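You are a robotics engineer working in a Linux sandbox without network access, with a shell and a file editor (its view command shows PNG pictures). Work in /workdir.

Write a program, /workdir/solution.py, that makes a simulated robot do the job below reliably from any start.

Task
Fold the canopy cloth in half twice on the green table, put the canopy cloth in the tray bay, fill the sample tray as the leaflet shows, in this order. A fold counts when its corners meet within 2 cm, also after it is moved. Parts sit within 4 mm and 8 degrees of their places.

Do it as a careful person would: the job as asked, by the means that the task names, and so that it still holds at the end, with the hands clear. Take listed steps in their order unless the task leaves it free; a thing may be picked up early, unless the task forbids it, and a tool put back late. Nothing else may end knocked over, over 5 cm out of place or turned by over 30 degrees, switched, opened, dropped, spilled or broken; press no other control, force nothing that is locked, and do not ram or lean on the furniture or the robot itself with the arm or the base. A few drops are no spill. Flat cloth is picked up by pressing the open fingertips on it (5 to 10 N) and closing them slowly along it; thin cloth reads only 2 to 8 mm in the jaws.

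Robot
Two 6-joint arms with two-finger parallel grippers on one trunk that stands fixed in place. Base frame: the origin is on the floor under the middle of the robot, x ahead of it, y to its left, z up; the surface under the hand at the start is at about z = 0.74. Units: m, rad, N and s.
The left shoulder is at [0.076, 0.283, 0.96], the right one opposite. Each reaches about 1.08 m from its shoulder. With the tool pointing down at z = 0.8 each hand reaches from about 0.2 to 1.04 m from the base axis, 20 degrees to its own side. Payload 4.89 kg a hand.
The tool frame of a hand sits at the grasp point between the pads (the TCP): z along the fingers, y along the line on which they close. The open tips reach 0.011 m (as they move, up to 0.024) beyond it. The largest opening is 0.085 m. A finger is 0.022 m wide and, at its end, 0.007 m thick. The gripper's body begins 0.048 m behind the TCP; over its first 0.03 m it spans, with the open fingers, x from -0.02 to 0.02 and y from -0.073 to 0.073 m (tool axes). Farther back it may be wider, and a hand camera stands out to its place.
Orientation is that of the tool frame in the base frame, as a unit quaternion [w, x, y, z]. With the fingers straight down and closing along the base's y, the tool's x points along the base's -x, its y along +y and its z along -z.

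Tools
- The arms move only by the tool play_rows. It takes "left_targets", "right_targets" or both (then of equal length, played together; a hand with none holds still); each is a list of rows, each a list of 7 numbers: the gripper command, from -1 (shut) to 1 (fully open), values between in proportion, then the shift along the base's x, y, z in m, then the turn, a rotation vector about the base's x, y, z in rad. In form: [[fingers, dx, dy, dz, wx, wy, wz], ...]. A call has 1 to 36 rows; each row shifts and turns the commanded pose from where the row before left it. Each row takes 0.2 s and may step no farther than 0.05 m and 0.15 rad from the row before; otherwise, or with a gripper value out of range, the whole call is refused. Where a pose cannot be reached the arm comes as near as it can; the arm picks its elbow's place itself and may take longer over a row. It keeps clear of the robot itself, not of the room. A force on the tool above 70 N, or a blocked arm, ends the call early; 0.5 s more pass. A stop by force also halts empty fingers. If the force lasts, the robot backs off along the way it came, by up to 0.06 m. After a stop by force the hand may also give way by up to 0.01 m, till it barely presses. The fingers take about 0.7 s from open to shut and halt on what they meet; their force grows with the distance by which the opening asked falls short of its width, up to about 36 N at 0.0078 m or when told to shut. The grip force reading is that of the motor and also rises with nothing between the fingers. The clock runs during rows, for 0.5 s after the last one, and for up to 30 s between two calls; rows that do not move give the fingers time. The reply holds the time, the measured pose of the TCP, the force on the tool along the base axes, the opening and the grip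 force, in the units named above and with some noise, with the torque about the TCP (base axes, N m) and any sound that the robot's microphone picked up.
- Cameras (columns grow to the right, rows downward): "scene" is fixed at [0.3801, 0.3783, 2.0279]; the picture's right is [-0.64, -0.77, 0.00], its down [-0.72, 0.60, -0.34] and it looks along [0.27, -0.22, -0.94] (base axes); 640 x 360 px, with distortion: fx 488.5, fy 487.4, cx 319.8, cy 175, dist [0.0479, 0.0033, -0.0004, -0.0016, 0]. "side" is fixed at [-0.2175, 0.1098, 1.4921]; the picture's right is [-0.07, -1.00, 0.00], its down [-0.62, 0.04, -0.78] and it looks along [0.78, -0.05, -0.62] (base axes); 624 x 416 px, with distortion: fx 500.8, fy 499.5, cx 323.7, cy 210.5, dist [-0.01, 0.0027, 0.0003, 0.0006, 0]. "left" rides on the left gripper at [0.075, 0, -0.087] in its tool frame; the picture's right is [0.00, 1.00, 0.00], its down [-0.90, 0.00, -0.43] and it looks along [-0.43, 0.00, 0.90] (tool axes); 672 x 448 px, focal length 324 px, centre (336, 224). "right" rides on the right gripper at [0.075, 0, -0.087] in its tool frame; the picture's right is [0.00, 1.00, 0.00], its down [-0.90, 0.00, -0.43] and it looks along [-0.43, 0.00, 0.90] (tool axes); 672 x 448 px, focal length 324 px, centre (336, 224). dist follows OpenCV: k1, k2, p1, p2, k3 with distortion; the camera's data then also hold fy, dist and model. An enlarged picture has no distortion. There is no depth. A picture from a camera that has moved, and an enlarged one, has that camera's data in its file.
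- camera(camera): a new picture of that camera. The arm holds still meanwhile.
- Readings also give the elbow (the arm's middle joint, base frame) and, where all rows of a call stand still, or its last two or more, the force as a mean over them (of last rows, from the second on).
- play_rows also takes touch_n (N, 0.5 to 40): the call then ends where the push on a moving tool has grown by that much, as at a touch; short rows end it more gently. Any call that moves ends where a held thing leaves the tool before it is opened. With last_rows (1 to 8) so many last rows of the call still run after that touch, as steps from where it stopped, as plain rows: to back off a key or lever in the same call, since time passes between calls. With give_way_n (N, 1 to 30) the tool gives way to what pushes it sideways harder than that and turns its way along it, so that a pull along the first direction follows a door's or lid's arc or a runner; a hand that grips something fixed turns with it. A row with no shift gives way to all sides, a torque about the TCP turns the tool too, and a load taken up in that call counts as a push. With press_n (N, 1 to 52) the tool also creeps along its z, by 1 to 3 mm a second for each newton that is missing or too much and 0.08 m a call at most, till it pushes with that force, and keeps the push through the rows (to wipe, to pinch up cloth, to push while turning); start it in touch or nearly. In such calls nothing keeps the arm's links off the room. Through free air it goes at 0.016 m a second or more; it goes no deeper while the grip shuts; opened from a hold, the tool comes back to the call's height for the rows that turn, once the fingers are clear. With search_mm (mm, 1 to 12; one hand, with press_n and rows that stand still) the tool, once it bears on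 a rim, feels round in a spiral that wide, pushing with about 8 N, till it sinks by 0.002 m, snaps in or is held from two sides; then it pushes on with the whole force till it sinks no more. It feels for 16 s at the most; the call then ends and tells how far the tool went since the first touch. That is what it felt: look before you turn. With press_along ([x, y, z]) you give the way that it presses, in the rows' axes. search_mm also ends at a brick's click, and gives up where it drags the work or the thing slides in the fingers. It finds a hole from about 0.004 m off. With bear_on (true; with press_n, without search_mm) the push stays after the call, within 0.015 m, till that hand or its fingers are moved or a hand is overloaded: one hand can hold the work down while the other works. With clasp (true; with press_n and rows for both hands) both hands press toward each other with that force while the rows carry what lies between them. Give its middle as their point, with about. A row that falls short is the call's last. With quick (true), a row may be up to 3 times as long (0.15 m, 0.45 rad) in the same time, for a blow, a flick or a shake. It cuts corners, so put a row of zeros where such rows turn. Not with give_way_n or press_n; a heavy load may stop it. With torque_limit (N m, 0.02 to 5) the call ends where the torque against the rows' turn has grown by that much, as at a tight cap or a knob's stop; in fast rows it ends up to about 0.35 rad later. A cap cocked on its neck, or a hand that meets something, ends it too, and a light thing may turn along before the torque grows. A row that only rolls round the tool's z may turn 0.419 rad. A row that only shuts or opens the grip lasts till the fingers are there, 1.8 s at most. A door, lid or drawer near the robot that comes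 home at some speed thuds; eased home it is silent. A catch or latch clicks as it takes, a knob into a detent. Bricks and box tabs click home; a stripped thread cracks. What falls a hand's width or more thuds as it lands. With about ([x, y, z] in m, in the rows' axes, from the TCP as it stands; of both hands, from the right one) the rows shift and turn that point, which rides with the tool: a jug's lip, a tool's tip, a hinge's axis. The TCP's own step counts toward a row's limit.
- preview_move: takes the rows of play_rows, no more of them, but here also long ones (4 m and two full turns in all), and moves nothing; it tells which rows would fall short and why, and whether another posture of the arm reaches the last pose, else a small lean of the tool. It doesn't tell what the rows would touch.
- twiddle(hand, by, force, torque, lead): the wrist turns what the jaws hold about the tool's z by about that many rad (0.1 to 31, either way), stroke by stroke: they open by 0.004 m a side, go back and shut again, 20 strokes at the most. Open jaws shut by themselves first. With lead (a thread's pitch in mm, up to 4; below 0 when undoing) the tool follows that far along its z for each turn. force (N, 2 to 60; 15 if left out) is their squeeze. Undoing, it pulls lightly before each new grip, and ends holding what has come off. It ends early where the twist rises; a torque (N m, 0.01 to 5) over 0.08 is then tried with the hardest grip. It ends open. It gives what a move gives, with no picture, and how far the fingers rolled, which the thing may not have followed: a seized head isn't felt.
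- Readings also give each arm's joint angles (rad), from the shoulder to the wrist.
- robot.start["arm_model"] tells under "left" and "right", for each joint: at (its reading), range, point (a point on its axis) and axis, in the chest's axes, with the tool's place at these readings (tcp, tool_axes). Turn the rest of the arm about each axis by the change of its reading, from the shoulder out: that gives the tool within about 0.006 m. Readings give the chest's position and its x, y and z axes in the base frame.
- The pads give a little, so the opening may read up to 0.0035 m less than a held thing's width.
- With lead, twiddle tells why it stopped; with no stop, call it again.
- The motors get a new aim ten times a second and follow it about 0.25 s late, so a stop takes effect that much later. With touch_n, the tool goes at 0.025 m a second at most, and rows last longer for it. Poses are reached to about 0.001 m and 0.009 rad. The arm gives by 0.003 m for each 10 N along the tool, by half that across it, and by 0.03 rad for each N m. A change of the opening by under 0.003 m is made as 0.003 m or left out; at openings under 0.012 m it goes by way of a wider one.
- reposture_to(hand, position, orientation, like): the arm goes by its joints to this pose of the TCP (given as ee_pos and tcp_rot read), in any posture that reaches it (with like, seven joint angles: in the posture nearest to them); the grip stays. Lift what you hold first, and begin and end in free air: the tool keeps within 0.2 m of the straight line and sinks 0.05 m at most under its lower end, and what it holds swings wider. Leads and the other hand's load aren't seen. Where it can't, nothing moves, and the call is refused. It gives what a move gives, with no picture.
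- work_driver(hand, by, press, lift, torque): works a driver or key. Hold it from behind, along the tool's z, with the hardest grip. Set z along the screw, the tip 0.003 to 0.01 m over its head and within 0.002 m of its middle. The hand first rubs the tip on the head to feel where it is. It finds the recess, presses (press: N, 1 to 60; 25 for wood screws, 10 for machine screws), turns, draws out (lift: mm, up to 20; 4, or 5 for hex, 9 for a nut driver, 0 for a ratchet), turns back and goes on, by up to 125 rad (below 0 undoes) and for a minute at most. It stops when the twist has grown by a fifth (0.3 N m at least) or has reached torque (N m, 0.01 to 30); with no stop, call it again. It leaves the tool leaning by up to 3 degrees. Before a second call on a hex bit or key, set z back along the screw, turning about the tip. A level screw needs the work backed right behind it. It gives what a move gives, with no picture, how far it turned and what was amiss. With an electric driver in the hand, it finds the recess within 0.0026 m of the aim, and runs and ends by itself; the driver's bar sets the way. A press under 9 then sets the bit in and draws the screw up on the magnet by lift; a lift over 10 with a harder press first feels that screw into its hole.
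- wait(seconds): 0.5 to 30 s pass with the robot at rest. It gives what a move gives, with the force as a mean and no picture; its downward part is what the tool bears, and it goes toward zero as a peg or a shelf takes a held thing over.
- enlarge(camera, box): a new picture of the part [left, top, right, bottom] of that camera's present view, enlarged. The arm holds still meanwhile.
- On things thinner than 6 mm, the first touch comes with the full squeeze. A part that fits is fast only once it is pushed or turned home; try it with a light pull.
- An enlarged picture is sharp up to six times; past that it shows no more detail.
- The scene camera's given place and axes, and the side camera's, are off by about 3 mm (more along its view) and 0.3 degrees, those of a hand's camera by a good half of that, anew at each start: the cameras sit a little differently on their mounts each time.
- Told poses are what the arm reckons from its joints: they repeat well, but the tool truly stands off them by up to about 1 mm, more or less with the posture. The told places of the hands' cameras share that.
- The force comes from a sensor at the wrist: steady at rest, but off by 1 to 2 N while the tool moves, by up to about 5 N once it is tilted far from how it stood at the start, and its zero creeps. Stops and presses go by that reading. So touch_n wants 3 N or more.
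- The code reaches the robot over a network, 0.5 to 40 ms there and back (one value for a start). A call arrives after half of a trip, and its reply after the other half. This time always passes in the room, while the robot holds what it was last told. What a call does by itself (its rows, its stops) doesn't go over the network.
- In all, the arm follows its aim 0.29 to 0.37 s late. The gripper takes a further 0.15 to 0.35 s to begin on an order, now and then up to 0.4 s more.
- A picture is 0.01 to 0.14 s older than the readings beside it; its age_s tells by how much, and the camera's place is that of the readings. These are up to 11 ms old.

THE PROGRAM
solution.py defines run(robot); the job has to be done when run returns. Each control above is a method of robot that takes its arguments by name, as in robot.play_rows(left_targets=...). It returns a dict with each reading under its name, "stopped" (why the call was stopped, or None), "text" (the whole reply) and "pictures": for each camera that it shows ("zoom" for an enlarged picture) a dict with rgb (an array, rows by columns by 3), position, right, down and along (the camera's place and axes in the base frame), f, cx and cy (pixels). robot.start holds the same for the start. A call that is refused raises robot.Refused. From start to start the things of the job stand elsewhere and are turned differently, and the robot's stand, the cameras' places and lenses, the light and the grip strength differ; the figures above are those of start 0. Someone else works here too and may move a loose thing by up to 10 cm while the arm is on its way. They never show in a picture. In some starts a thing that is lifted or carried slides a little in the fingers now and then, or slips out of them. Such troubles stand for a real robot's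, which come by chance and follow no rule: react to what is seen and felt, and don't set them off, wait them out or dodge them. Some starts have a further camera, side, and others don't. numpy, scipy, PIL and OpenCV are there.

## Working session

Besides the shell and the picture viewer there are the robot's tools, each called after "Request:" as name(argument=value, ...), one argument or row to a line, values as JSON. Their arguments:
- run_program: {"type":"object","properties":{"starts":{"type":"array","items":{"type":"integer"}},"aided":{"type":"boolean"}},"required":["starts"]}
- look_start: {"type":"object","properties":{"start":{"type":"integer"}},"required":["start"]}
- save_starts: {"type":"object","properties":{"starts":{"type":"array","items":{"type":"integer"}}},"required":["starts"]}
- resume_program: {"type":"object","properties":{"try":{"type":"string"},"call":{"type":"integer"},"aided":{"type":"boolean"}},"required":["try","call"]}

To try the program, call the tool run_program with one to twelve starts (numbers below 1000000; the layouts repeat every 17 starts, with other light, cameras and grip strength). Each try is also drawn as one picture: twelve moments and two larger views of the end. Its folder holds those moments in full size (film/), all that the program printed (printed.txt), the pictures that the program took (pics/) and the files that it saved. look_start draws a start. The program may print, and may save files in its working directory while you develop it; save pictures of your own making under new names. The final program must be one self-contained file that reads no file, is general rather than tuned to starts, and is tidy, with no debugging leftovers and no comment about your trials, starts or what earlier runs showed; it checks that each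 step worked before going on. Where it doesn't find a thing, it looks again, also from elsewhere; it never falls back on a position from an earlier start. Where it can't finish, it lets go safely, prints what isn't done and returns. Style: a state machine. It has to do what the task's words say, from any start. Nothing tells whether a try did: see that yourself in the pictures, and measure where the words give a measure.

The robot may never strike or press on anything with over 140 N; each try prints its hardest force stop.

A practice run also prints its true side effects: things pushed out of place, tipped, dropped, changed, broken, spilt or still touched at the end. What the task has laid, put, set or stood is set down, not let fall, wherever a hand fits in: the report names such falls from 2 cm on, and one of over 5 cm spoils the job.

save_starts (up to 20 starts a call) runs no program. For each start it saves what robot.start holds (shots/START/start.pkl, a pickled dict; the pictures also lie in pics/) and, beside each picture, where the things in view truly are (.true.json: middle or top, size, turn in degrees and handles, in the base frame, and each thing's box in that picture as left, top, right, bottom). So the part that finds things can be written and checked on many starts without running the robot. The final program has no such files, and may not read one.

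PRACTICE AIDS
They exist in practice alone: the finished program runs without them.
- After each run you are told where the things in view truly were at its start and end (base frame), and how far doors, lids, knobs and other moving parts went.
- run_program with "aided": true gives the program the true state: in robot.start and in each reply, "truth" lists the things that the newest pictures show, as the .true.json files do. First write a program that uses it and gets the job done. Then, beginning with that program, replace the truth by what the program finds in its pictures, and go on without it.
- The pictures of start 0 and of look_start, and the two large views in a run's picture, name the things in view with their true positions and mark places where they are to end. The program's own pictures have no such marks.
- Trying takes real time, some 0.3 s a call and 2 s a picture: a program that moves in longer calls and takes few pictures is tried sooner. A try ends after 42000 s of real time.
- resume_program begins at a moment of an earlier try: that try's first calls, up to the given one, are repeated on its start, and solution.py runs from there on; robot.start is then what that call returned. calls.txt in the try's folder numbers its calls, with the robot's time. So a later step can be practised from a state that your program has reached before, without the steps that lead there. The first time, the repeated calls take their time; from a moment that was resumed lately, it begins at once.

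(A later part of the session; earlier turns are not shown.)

View /workdir/tmp/m.png

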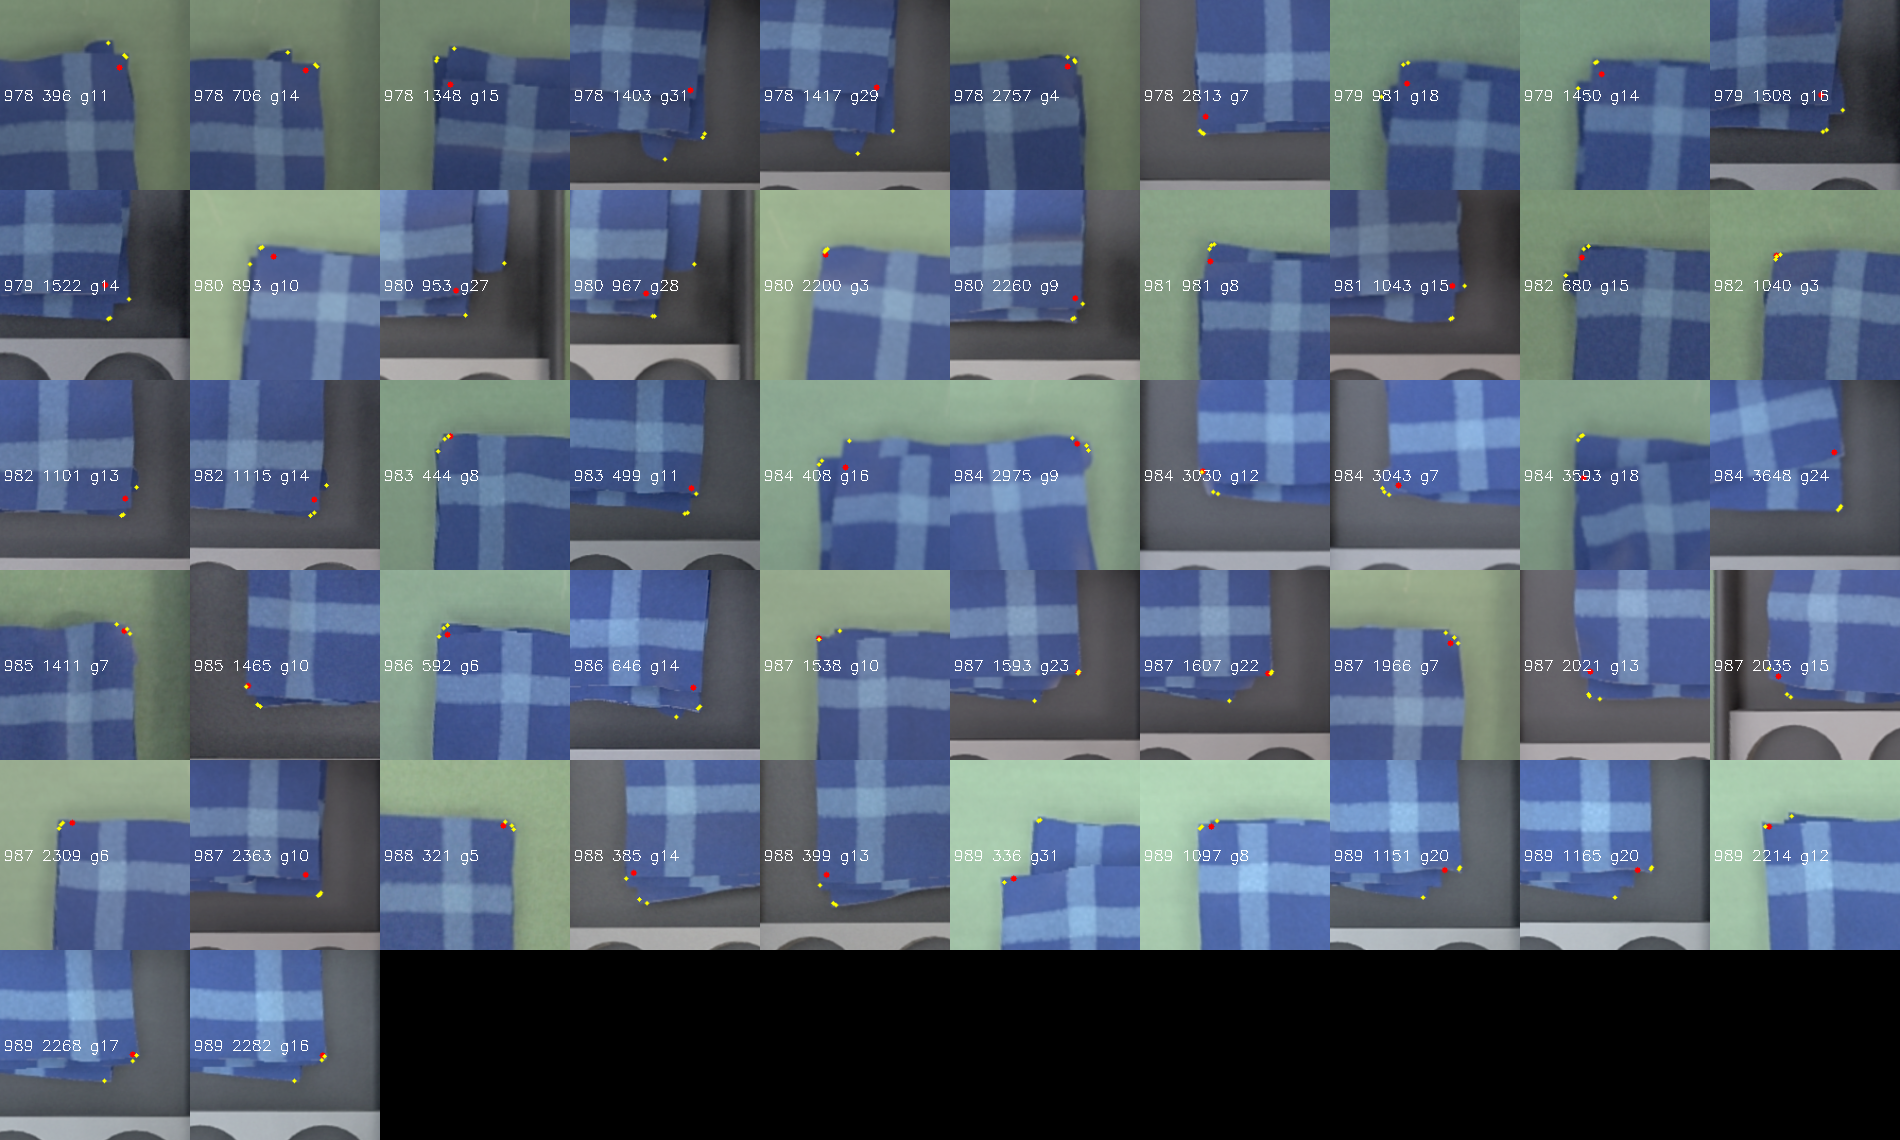

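```bash
cd /workdir; wc -l src/*.py | tail -30; cat build.sh
```

```text
   498 src/a_base.py
   261 src/b_scene.py
   248 src/c_sheet.py
   782 src/d_cloth.py
   148 src/dbg.py
   334 src/e_parts.py
   396 src/f_fill.py
   486 src/g_job.py
    12 src/x_bias.py
    37 src/x_carry.py
     2 src/x_cloth.py
    17 src/x_drop.py
    47 src/x_exp.py
    39 src/x_exp38.py
    31 src/x_exp44.py
    14 src/x_exp45.py
    26 src/x_exp48.py
    22 src/x_exp53.py
     4 src/x_exp54.py
    39 src/x_exp62.py
    40 src/x_exp65.py
    10 src/x_look.py
     9 src/x_parts.py
    73 src/x_pinch.py
     2 src/x_res.py
    21 src/x_spread.py
  3598 total
#!/bin/bash
# build.sh a b c -> solution.py ; stdin appended if "-" is given
cd /workdir/src; cat "$@" > /workdir/solution.py; python3 -m py_compile /workdir/solution.py
```

```bash
cd /workdir; cat src/g_job.py
```

```text
# ---------------------------------------------------------------- the job

class Job:
    """The state machine: each state does one step, checks it and returns the next state."""

    OVERVIEW = (121, 0, 551, 287)

    def __init__(self, robot):
        self.rig = Rig(robot)
        self.tray = Tray()
        self.spreader = Spreader(self.rig, self.tray)
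        self.smoother = Smoother(self.rig, self.tray)
        self.folder = Folder(self.rig, self.tray)
        self.scooper = Scooper(self.rig, self.tray)
        self.filler = Filler(self.rig, self.tray)
        self.part, self.move = self.filler.parts[0], None
        self.sheet = self.way = self.at_edge = None
        self.turn = 0.0
        self.cloth_place = np.array([-0.06, -0.13])
        self.remedies = ((self.smoother.ease_out, 0.0065), (self.smoother.stretch_out, 0.0085),
                         (self.smoother.brush_out, 0.0095), (self.smoother.pat_out, 0.0065))
        self.due, self.treated, self.skews = [], collections.Counter(), []
        self.free_corners = []
        self.folded = self.in_bay = False
        self.tray_seen = True
        self.tries = collections.Counter()
        self.resume = self.reason = None

    def run(self):
        state = self.find_work_place
        while state:
            try:
                state = state()
            except Exception as error:
                self.reason = f"the step {state.__name__} failed ({error})"
                state = self.recover if self.resume and not self.spent("recover", 6) else None
        self.report()

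    def spent(self, step, most):
        """Counts a try at this step; True once there have been too many."""
        self.tries[step] += 1
        return self.tries[step] > most

    def give_up(self, reason):
        self.reason = reason
        return self.finish

    # -- the work place

    def find_work_place(self):
        rig = self.rig
        views = [View(rig.robot.start["pictures"]["scene"], rig.frame)]
        frame = find_table(views)
        if frame is None:
            rig.move({hand: [rig.pose(hand).moved(0.15 * UP)] for hand in HANDS})
            frame = find_table([rig.view(camera) for camera in rig.robot.start["pictures"]])
        if frame is None:
            self.reason = "the green table was not found"
            return None
        rig.frame = frame
        rig.blocks["table"] = Block((0, 0), TABLE, 0.0)
        rig.blocks["parts"] = Block((0.475, 0.0), (0.26, 0.66), 0.08)
        rig.move({hand: [rig.pose(hand).moved(max(0.32 - rig.pose(hand).p[2], 0) * UP)] for hand in HANDS})
        return self.find_front

    def fit_frame(self, target, distance):
        """Looks at the table there and sets the frame by those of its edges that show; False if none does."""
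        rig = self.rig
        rig.make_way("left", rig.facing("left", at(target, 0), distance, np.pi / 2), JAW_MAX)
        error = table_error(rig.view("left"))
        if error:
            rig.frame = Frame(rig.frame.to_base(error.origin), rig.frame.yaw + error.yaw)
        return bool(error)

    def find_front(self):
        self.resume = self.find_front
        if any(self.fit_frame((x, FRONT + 0.065), 0.35) for x in (0.0, -0.15, 0.15)):
            return self.find_tray
        return self.give_up("the table's front edge was not found")

    def find_tray(self):
        rig, self.resume = self.rig, self.find_tray
        for target in ((0.1, -0.08), (0.25, -0.12), (-0.1, -0.1)):
            self.fit_frame(target, 0.62)
            view = rig.view("left")
            leaflet = Leaflet.search(view)
            if leaflet and self.tray.search(view):
                rig.blocks["leaflet"] = leaflet
                return self.calibrate
        return self.give_up("the sample tray and its leaflet were not found")

    def calibrate(self):
        """Finds how each hand's camera sits on its mount, from pictures of the sockets from several sides."""
        rig = self.rig
        for hand in HANDS:
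            target, views = self.tray.place([0.0, -0.085], PLATE), []
            for turn, distance in ((-1.2, 0.42), (-1.2, 0.24), (0.0, 0.24), (1.2, 0.24)):
                rig.make_way(hand, rig.facing(hand, target, distance, rig.bearing(hand, target) + turn), JAW_MAX)
                views.append(rig.view(hand))
            error = self.tray.calibrate(views)
            if error is None:
                return self.give_up("the sockets did not show clearly") if self.spent("calibrate", 2) else self.find_tray
            rig.mounts[hand] += error
        rig.blocks["tray"] = self.tray.block()
        return self.inspect_flat

    def track_tray(self, view):
        """Brings the tray's place up to date; False if the view does not show it."""
        found = self.tray.follow(view, (0.008, 0.004, 0.002)) or self.tray.search(view)
        self.rig.blocks["tray"] = self.tray.block()
        return found

    def see_tray(self, hand):
        """Looks at the tray, from farther off if need be; False if it is not found."""
        rig = self.rig
        for distance in (0.35, 0.6):
            rig.make_way(hand, rig.facing(hand, self.tray.place([0.0, -0.06]), distance), JAW_MAX)
            if self.track_tray(rig.view(hand)):
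                return True
        return False

    # -- the cloth

    def see_cloth(self, distance=0.6, hand="left"):
        """Looks at the cloth from over it, from elsewhere if need be; False if it is not found."""
        rig = self.rig
        places = [self.cloth_place, (-0.05, -0.15), (0.2, -0.1), (-0.3, -0.1)]
        for _ in range(6):
            if not places:
                break
            place = places.pop(0)
            rig.make_way(hand, rig.facing(hand, at(place, 0), distance, np.pi / 2), JAW_MAX)
            view = rig.view(hand, self.OVERVIEW)
            if distance >= 0.6 and view.shows(self.tray.place([0.0, -0.085])):
                self.track_tray(view)
            self.sheet = Sheet(view, place, 0.28, self.tray)
            if self.sheet.found:
                self.cloth_place = self.sheet.middle
                if self.sheet.whole or norm(self.sheet.middle - place) < 0.01 and distance >= 0.6:
                    return True
                places.insert(0, self.sheet.middle)
            distance = 0.6
        return self.sheet.found

    def inspect_flat(self):
        self.resume, self.folded = self.inspect_flat, False
        if not self.see_cloth():
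            return self.give_up("the cloth was not found")
        sheet = self.sheet
        if not sheet.open or self.spreader.slid:
            return self.spread
        flaws = sheet.flaws()
        if flaws.max() > 0.04 and not self.spreader.stalled:
            return self.spread
        if not self.folder.in_place(sheet):
            return self.centre
        self.due = [(step, k) for step, (_, least) in enumerate(self.remedies) for k, flaw in enumerate(flaws)
                    if step >= self.treated[k] and flaw > least and self.may_yield(k, flaw)]
        if self.due:
            return self.smooth
        if not self.clean_diagonals():
            return self.turn_over
        if not sheet.measures(SIDE, SIDE, 0.02):
            return self.spread
        return self.square_up if abs(self.skew()) > 0.005 and len(self.skews) < 3 else self.choose_fold

    def may_yield(self, k, flaw):
        """No remedy helps a corner that is tucked under, or a sharp pleat that shortens its edge only a little."""
        tucked = flaw > 0.022 and self.treated[k]
        pleated = flaw < 0.01 and self.sheet.notch(k) > 0.007
        return not tucked and not pleated

    def leeway(self):
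        """The factor on what is put up with in the flat cloth; it grows each time the cloth has to be turned over."""
        return 1 + 0.04 * self.tries["turn over"]

    def clean_diagonals(self):
        """The pairs of opposite corners without a pleat, the best first; none unless all corners are spread."""
        sheet, flaws = self.sheet, self.sheet.flaws()
        if any(max(flaws[k] / 0.0105, sheet.bluntness(k) / 0.0095) > self.leeway() for k in range(4)):
            return []
        faults = {pair: max(max(flaws[k] / 0.008, sheet.notch(k) / 0.0045) for k in pair) for pair in ((1, 3), (0, 2))}
        return [pair for pair in sorted(faults, key=faults.get) if faults[pair] < self.leeway()]

    def skew(self):
        """The skew that the cloth will have once it is lifted, when part of what was pulled out of it springs back."""
        return self.sheet.skew() + np.clip(0.35 * sum(self.skews[:1]), -0.008, 0.008)

    def laid_anew(self):
        self.treated, self.skews = collections.Counter(), []

    def spread(self):
        place = None if self.spent("spread", 240) else self.spreader.advance(self.sheet)
        if place is None:
            return self.give_up("the cloth could not be spread out")
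        self.laid_anew()
        self.cloth_place = place
        return self.inspect_flat

    def centre(self):
        self.treated["slides"] += 1
        if self.treated["slides"] > 5 or not self.folder.centre(self.sheet):
            return self.spread
        self.cloth_place = self.rig.tip("left")[:2]
        return self.inspect_flat

    def smooth(self):
        step, corner = self.due[0]
        self.remedies[step][0](self.sheet, corner)
        self.treated[corner] = step + 1
        return self.inspect_flat

    def square_up(self):
        self.skews.append(self.skew())
        self.smoother.square_up(self.sheet, self.skews[-1])
        return self.inspect_flat

    def turn_over(self):
        """Brings what is tucked under to the top: the longer part is folded under, and its corners are spread next."""
        if not self.folder.grips(self.sheet, Folder.UNEVEN):
            return self.centre
        if self.spent("turn over", 30):
            return self.give_up("the cloth could not be laid flat")
        if not self.folder.fold(self.sheet, Folder.NEAR_UNDER, Folder.UNEVEN) or not self.see_cloth():
            return self.inspect_flat
        self.spreader.unfold(self.sheet)
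        return self.spread

    def choose_fold(self):
        """Two opposite corners must lie flat: one ends on top of the packet, and the second fold sweeps over the other."""
        for pair in self.clean_diagonals():
            (low, top), (high, _) = sorted((self.folder.corner_height(self.sheet, k), k) for k in pair)
            if max(low / 0.0055, high / 0.0085) < self.leeway():
                self.way, self.free_corners = (Folder.FAR_UNDER, [0, 1]) if top >= 2 else (Folder.NEAR_UNDER, [2, 3])
                self.turn = np.pi / 2 if top in (0, 3) else -np.pi / 2
                self.scooper.side = 1 if top % 2 else -1
                return self.fold_once
        return self.turn_over

    def fold_once(self):
        if self.spent("fold", 30):
            return self.give_up("the cloth could not be folded")
        self.laid_anew()
        if not self.folder.fold(self.sheet, self.way):
            return self.inspect_flat
        self.spreader.forget()
        self.cloth_place = np.array([self.folder.right_edge() - 0.14, -0.235])
        return self.inspect_strip

    def inspect_strip(self):
        if not self.see_cloth(0.45) or not self.sheet.measures(SIDE, SIDE / 2, 0.018):
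            return self.inspect_flat
        if not self.corners_meet(0.01):
            return self.undo_fold
        self.scooper.choose_place(self.scooper.fold_place(), self.sheet.sides()[[0, 2]].mean())
        self.at_edge = self.fold_again
        return self.bring_to_edge

    def ease(self):
        """The factor on the limits for a fold: they begin much tighter than the task asks, and ease as time passes."""
        return np.interp(self.rig.last["time"], (1200, 2800), (1.0, 1.8))

    def corners_meet(self, slack):
        return max(self.sheet.bluntness(k) for k in self.free_corners) < slack * self.ease()

    def undo_fold(self):
        self.tries["undo"] += 1
        self.spreader.peel_next(self.sheet.corners()[self.free_corners])
        self.folded = False
        return self.spread

    def bring_to_edge(self):
        if self.spent("edge", 60) or not self.scooper.swing(self.sheet, self.turn):
            return self.give_up("the cloth could not be brought to the table's edge")
        self.cloth_place = self.scooper.goal()
        return self.inspect_edge

    def measure_edge(self):
        self.scooper.choose_place(self.scooper.x, self.scooper.depth)
        return self.inspect_edge

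    def inspect_edge(self):
        if not self.see_cloth(0.2 + 1.07 * self.scooper.depth):
            return self.inspect_flat
        if norm(self.sheet.middle - self.scooper.goal()) < 0.04:
            self.turn = 0.0
        if not self.scooper.in_place(self.sheet):
            return self.bring_to_edge
        return self.at_edge if self.sheet.area > 0.8 * self.scooper.depth * SIDE / 2 else self.inspect_flat

    def fold_again(self):
        if self.spent("fold", 30):
            return self.give_up("the cloth could not be folded a second time")
        if not self.scooper.fold(self.sheet):
            return self.measure_edge
        self.cloth_place = np.array([self.scooper.x, -0.26])
        return self.inspect_packet

    def inspect_packet(self):
        if not self.see_cloth(0.35):
            return self.inspect_flat
        if self.sheet.measures(SIDE / 2, SIDE, 0.025):
            return self.inspect_edge
        return self.pat_packet if self.sheet.measures(SIDE / 2, SIDE / 2, 0.025) else self.inspect_flat

    def pat_packet(self):
        self.free_corners = [2 if self.scooper.side > 0 else 3]
        self.smoother.pat_packet(self.sheet, *self.free_corners)
        if not self.see_cloth(0.35):
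            return self.inspect_flat
        self.folded = self.sheet.measures(SIDE / 2, SIDE / 2, 0.015) and self.corners_meet(0.0062)
        if not self.folded:
            return self.undo_fold
        self.scooper.choose_place(min(self.scooper.right_edge() - 0.08, 0.0), self.sheet.sides()[[1, 3]].mean())
        self.turn, self.at_edge = np.pi, self.stow
        return self.bring_to_edge

    def stow(self):
        if self.spent("stow", 10):
            return self.give_up("the cloth could not be put in the bay")
        if not self.see_tray(self.scooper.carrier()):
            return self.give_up("the sample tray was not found again")
        if not self.scooper.stow(self.sheet):
            return self.measure_edge
        self.cloth_place, self.free_corners = self.tray.place(BAY)[:2], [0 if self.scooper.side > 0 else 1]
        return self.inspect_bay

    def inspect_bay(self):
        hand = self.scooper.carrier()
        self.see_tray(hand)
        if not self.see_cloth(0.35, hand) or not self.sheet.measures(SIDE / 2, SIDE / 2, 0.03):
            return self.inspect_flat
        if self.sheet.bluntness(*self.free_corners) > 0.005 and not self.treated["pats"]:
            return self.pat_in_bay
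        corners = self.tray.frame.from_base([at(xy, 0) for xy in self.sheet.corners()])
        neat = self.corners_meet(0.007) and self.scooper.bulk < 0.0034 * self.ease()
        self.folded = neat and self.sheet.measures(SIDE / 2 + 0.004, SIDE / 2 + 0.004, 0.013)
        self.in_bay = self.folded and inside(corners, BAY_SIZE + 0.02, BAY).all()
        return self.survey if self.in_bay else self.undo_fold

    def pat_in_bay(self):
        self.treated["pats"] += 1
        self.smoother.pat_in_bay(self.scooper.carrier(), self.sheet, *self.free_corners)
        return self.inspect_bay

    # -- the parts

    def survey(self):
        """Finds the loose parts; after the first time it looks over the tray and the rest of the table too."""
        rig, filler, again = self.rig, self.filler, self.spent("survey", 1)
        self.resume = self.lose_track
        rig.make_way("right", rig.pose("right"))
        views = filler.survey([(0.45, 0.14), (0.45, -0.08), (0.45, -0.29)])
        if again:
            views += filler.survey([(0.2, -0.25), (0.2, -0.05), (-0.03, -0.17)])
            any(filler.see_tray(view, afresh=True) for view in views[3:])
        find_parts(filler.parts, views, self.tray, [rig.blocks["leaflet"]])
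        filler.note_places()
        return self.next_part

    def next_part(self):
        part = self.part = next((part for part in self.filler.parts if not part.seated), None)
        if part is None:
            return self.finish
        if self.spent(part.name, 10):
            return self.give_up(f"the {part.name} and the parts after it are not in the tray")
        if part.foot is None:
            return self.survey
        return self.examine_part if part.doubtful else self.sight_part

    def lose_track(self):
        self.part.doubtful = True
        return self.survey

    def sight_part(self):
        filler, part = self.filler, self.part
        self.move = filler.planner.move(part)
        for _ in range(2):
            seen_from = self.move
            if seen_from is None or not filler.sight(part, seen_from.start):
                return self.lose_track
            if filler.crowded(part) and not self.spent(f"crowded {part.name}", 1):
                return self.survey
            self.move = filler.planner.move(part)
            if self.move and abs(wrap(self.move.start.yaw - seen_from.start.yaw)) < 0.3:
                break
        return self.pick_part

    def examine_part(self):
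        filler, part, spot = self.filler, self.part, self.part.middle()
        if not filler.examine(part):
            part.not_at.append(spot)
            return self.lose_track
        part.doubtful = False
        if filler.is_home(part):
            return self.count_part
        self.move = filler.planner.move(part)
        return self.pick_part

    def pick_part(self):
        if self.move is None:
            return self.lose_track
        if self.filler.pick(self.part, self.move.start):
            return self.carry_part
        return self.release_part

    def carry_part(self):
        if self.filler.carry(self.part, self.move):
            return self.seat_part if self.move.seats else self.set_part_down
        if self.filler.holds(self.move.end) and not self.spent(f"stopped {self.part.name}", 2):
            return self.carry_part
        return self.release_part

    def release_part(self):
        self.filler.release(self.move.start)
        return self.lose_track

    def set_part_down(self):
        self.part.doubtful = not self.part.upright()
        self.filler.lower(self.move)
        self.filler.let_go(self.move.end)
        self.part.take_pose(self.move.goal)
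        return self.next_part if self.tray_seen else self.survey

    def seat_part(self):
        filler, part, move, before = self.filler, self.part, self.move, self.tray.frame
        part.foot = move.goal.foot + self.rig.pose("right").p - move.end.on(move.goal).p
        self.tray_seen = filler.see_tray(self.rig.view("right")) or self.spent(f"tray for {part.name}", 1)
        end = move.end._replace(yaw=move.end.yaw + wrap(self.tray.frame.yaw - before.yaw))
        self.move = move._replace(end=end, goal=filler.planner.home(part))
        if self.tray_seen and filler.insert(self.move, 0.0017 if self.tries[f"insert {part.name}"] % 2 else 0.001):
            filler.let_go(end)
            return self.check_seat
        self.tries[f"insert {part.name}"] += 1
        aside = filler.holds(end) and filler.planner.aside(part, self.move)
        self.move = aside or self.move
        return self.carry_part if aside else self.release_part

    def check_seat(self):
        filler, part = self.filler, self.part
        part.take_pose(self.move.goal)
        shown = filler.sight(part, self.move.end)
        filler.see_tray(filler.wide)
        may_lean_unseen = part.kind in (KINDS["runner"], KINDS["ferrule"])
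        return self.count_part if shown and filler.is_home(part) and not may_lean_unseen else self.examine_part

    def count_part(self):
        self.part.seated = True
        self.tray.open.discard(self.part.socket)
        self.filler.note_places()
        return self.next_part

    # -- the end

    def free_hands(self):
        """Sets down what a hand may still hold, and draws both hands up."""
        rig = self.rig
        for hand in HANDS:
            if rig.width(hand) > rig.jaws[hand] + (0.004 if rig.jaws[hand] else 0.0006):
                rig.go(hand, rig.pose(hand).moved(-(rig.tip(hand)[2] + 0.005) * UP), touch_n=4)
                rig.set_jaws({hand: max(rig.width(hand) + 0.009, 0.025)})
            if rig.tip(hand)[2] < 0.1:
                rig.go(hand, rig.pose(hand).moved(0.1 * UP), speed=0.08)

    def recover(self):
        """After a refused call or another fault, the job goes on from a new look."""
        self.free_hands()
        self.spreader.forget()
        return self.resume if self.tries["recover"] < 5 else self.finish

    def finish(self):
        self.resume = self.finish
        self.free_hands()
        self.rig.move({hand: [self.rig.rest(hand)] for hand in HANDS})

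    def report(self):
        steps = [("fold the cloth in half twice", self.folded), ("put the cloth in the tray bay", self.in_bay)]
        steps += [(f"set the {part.name} in its socket", part.seated) for part in self.filler.parts]
        undone = [step for step, done in steps if not done]
        print(f"Stopped, as {self.reason}. Not done: {'; '.join(undone)}." if undone else "All steps are done.")


def run(robot):
    Job(robot).run()
```

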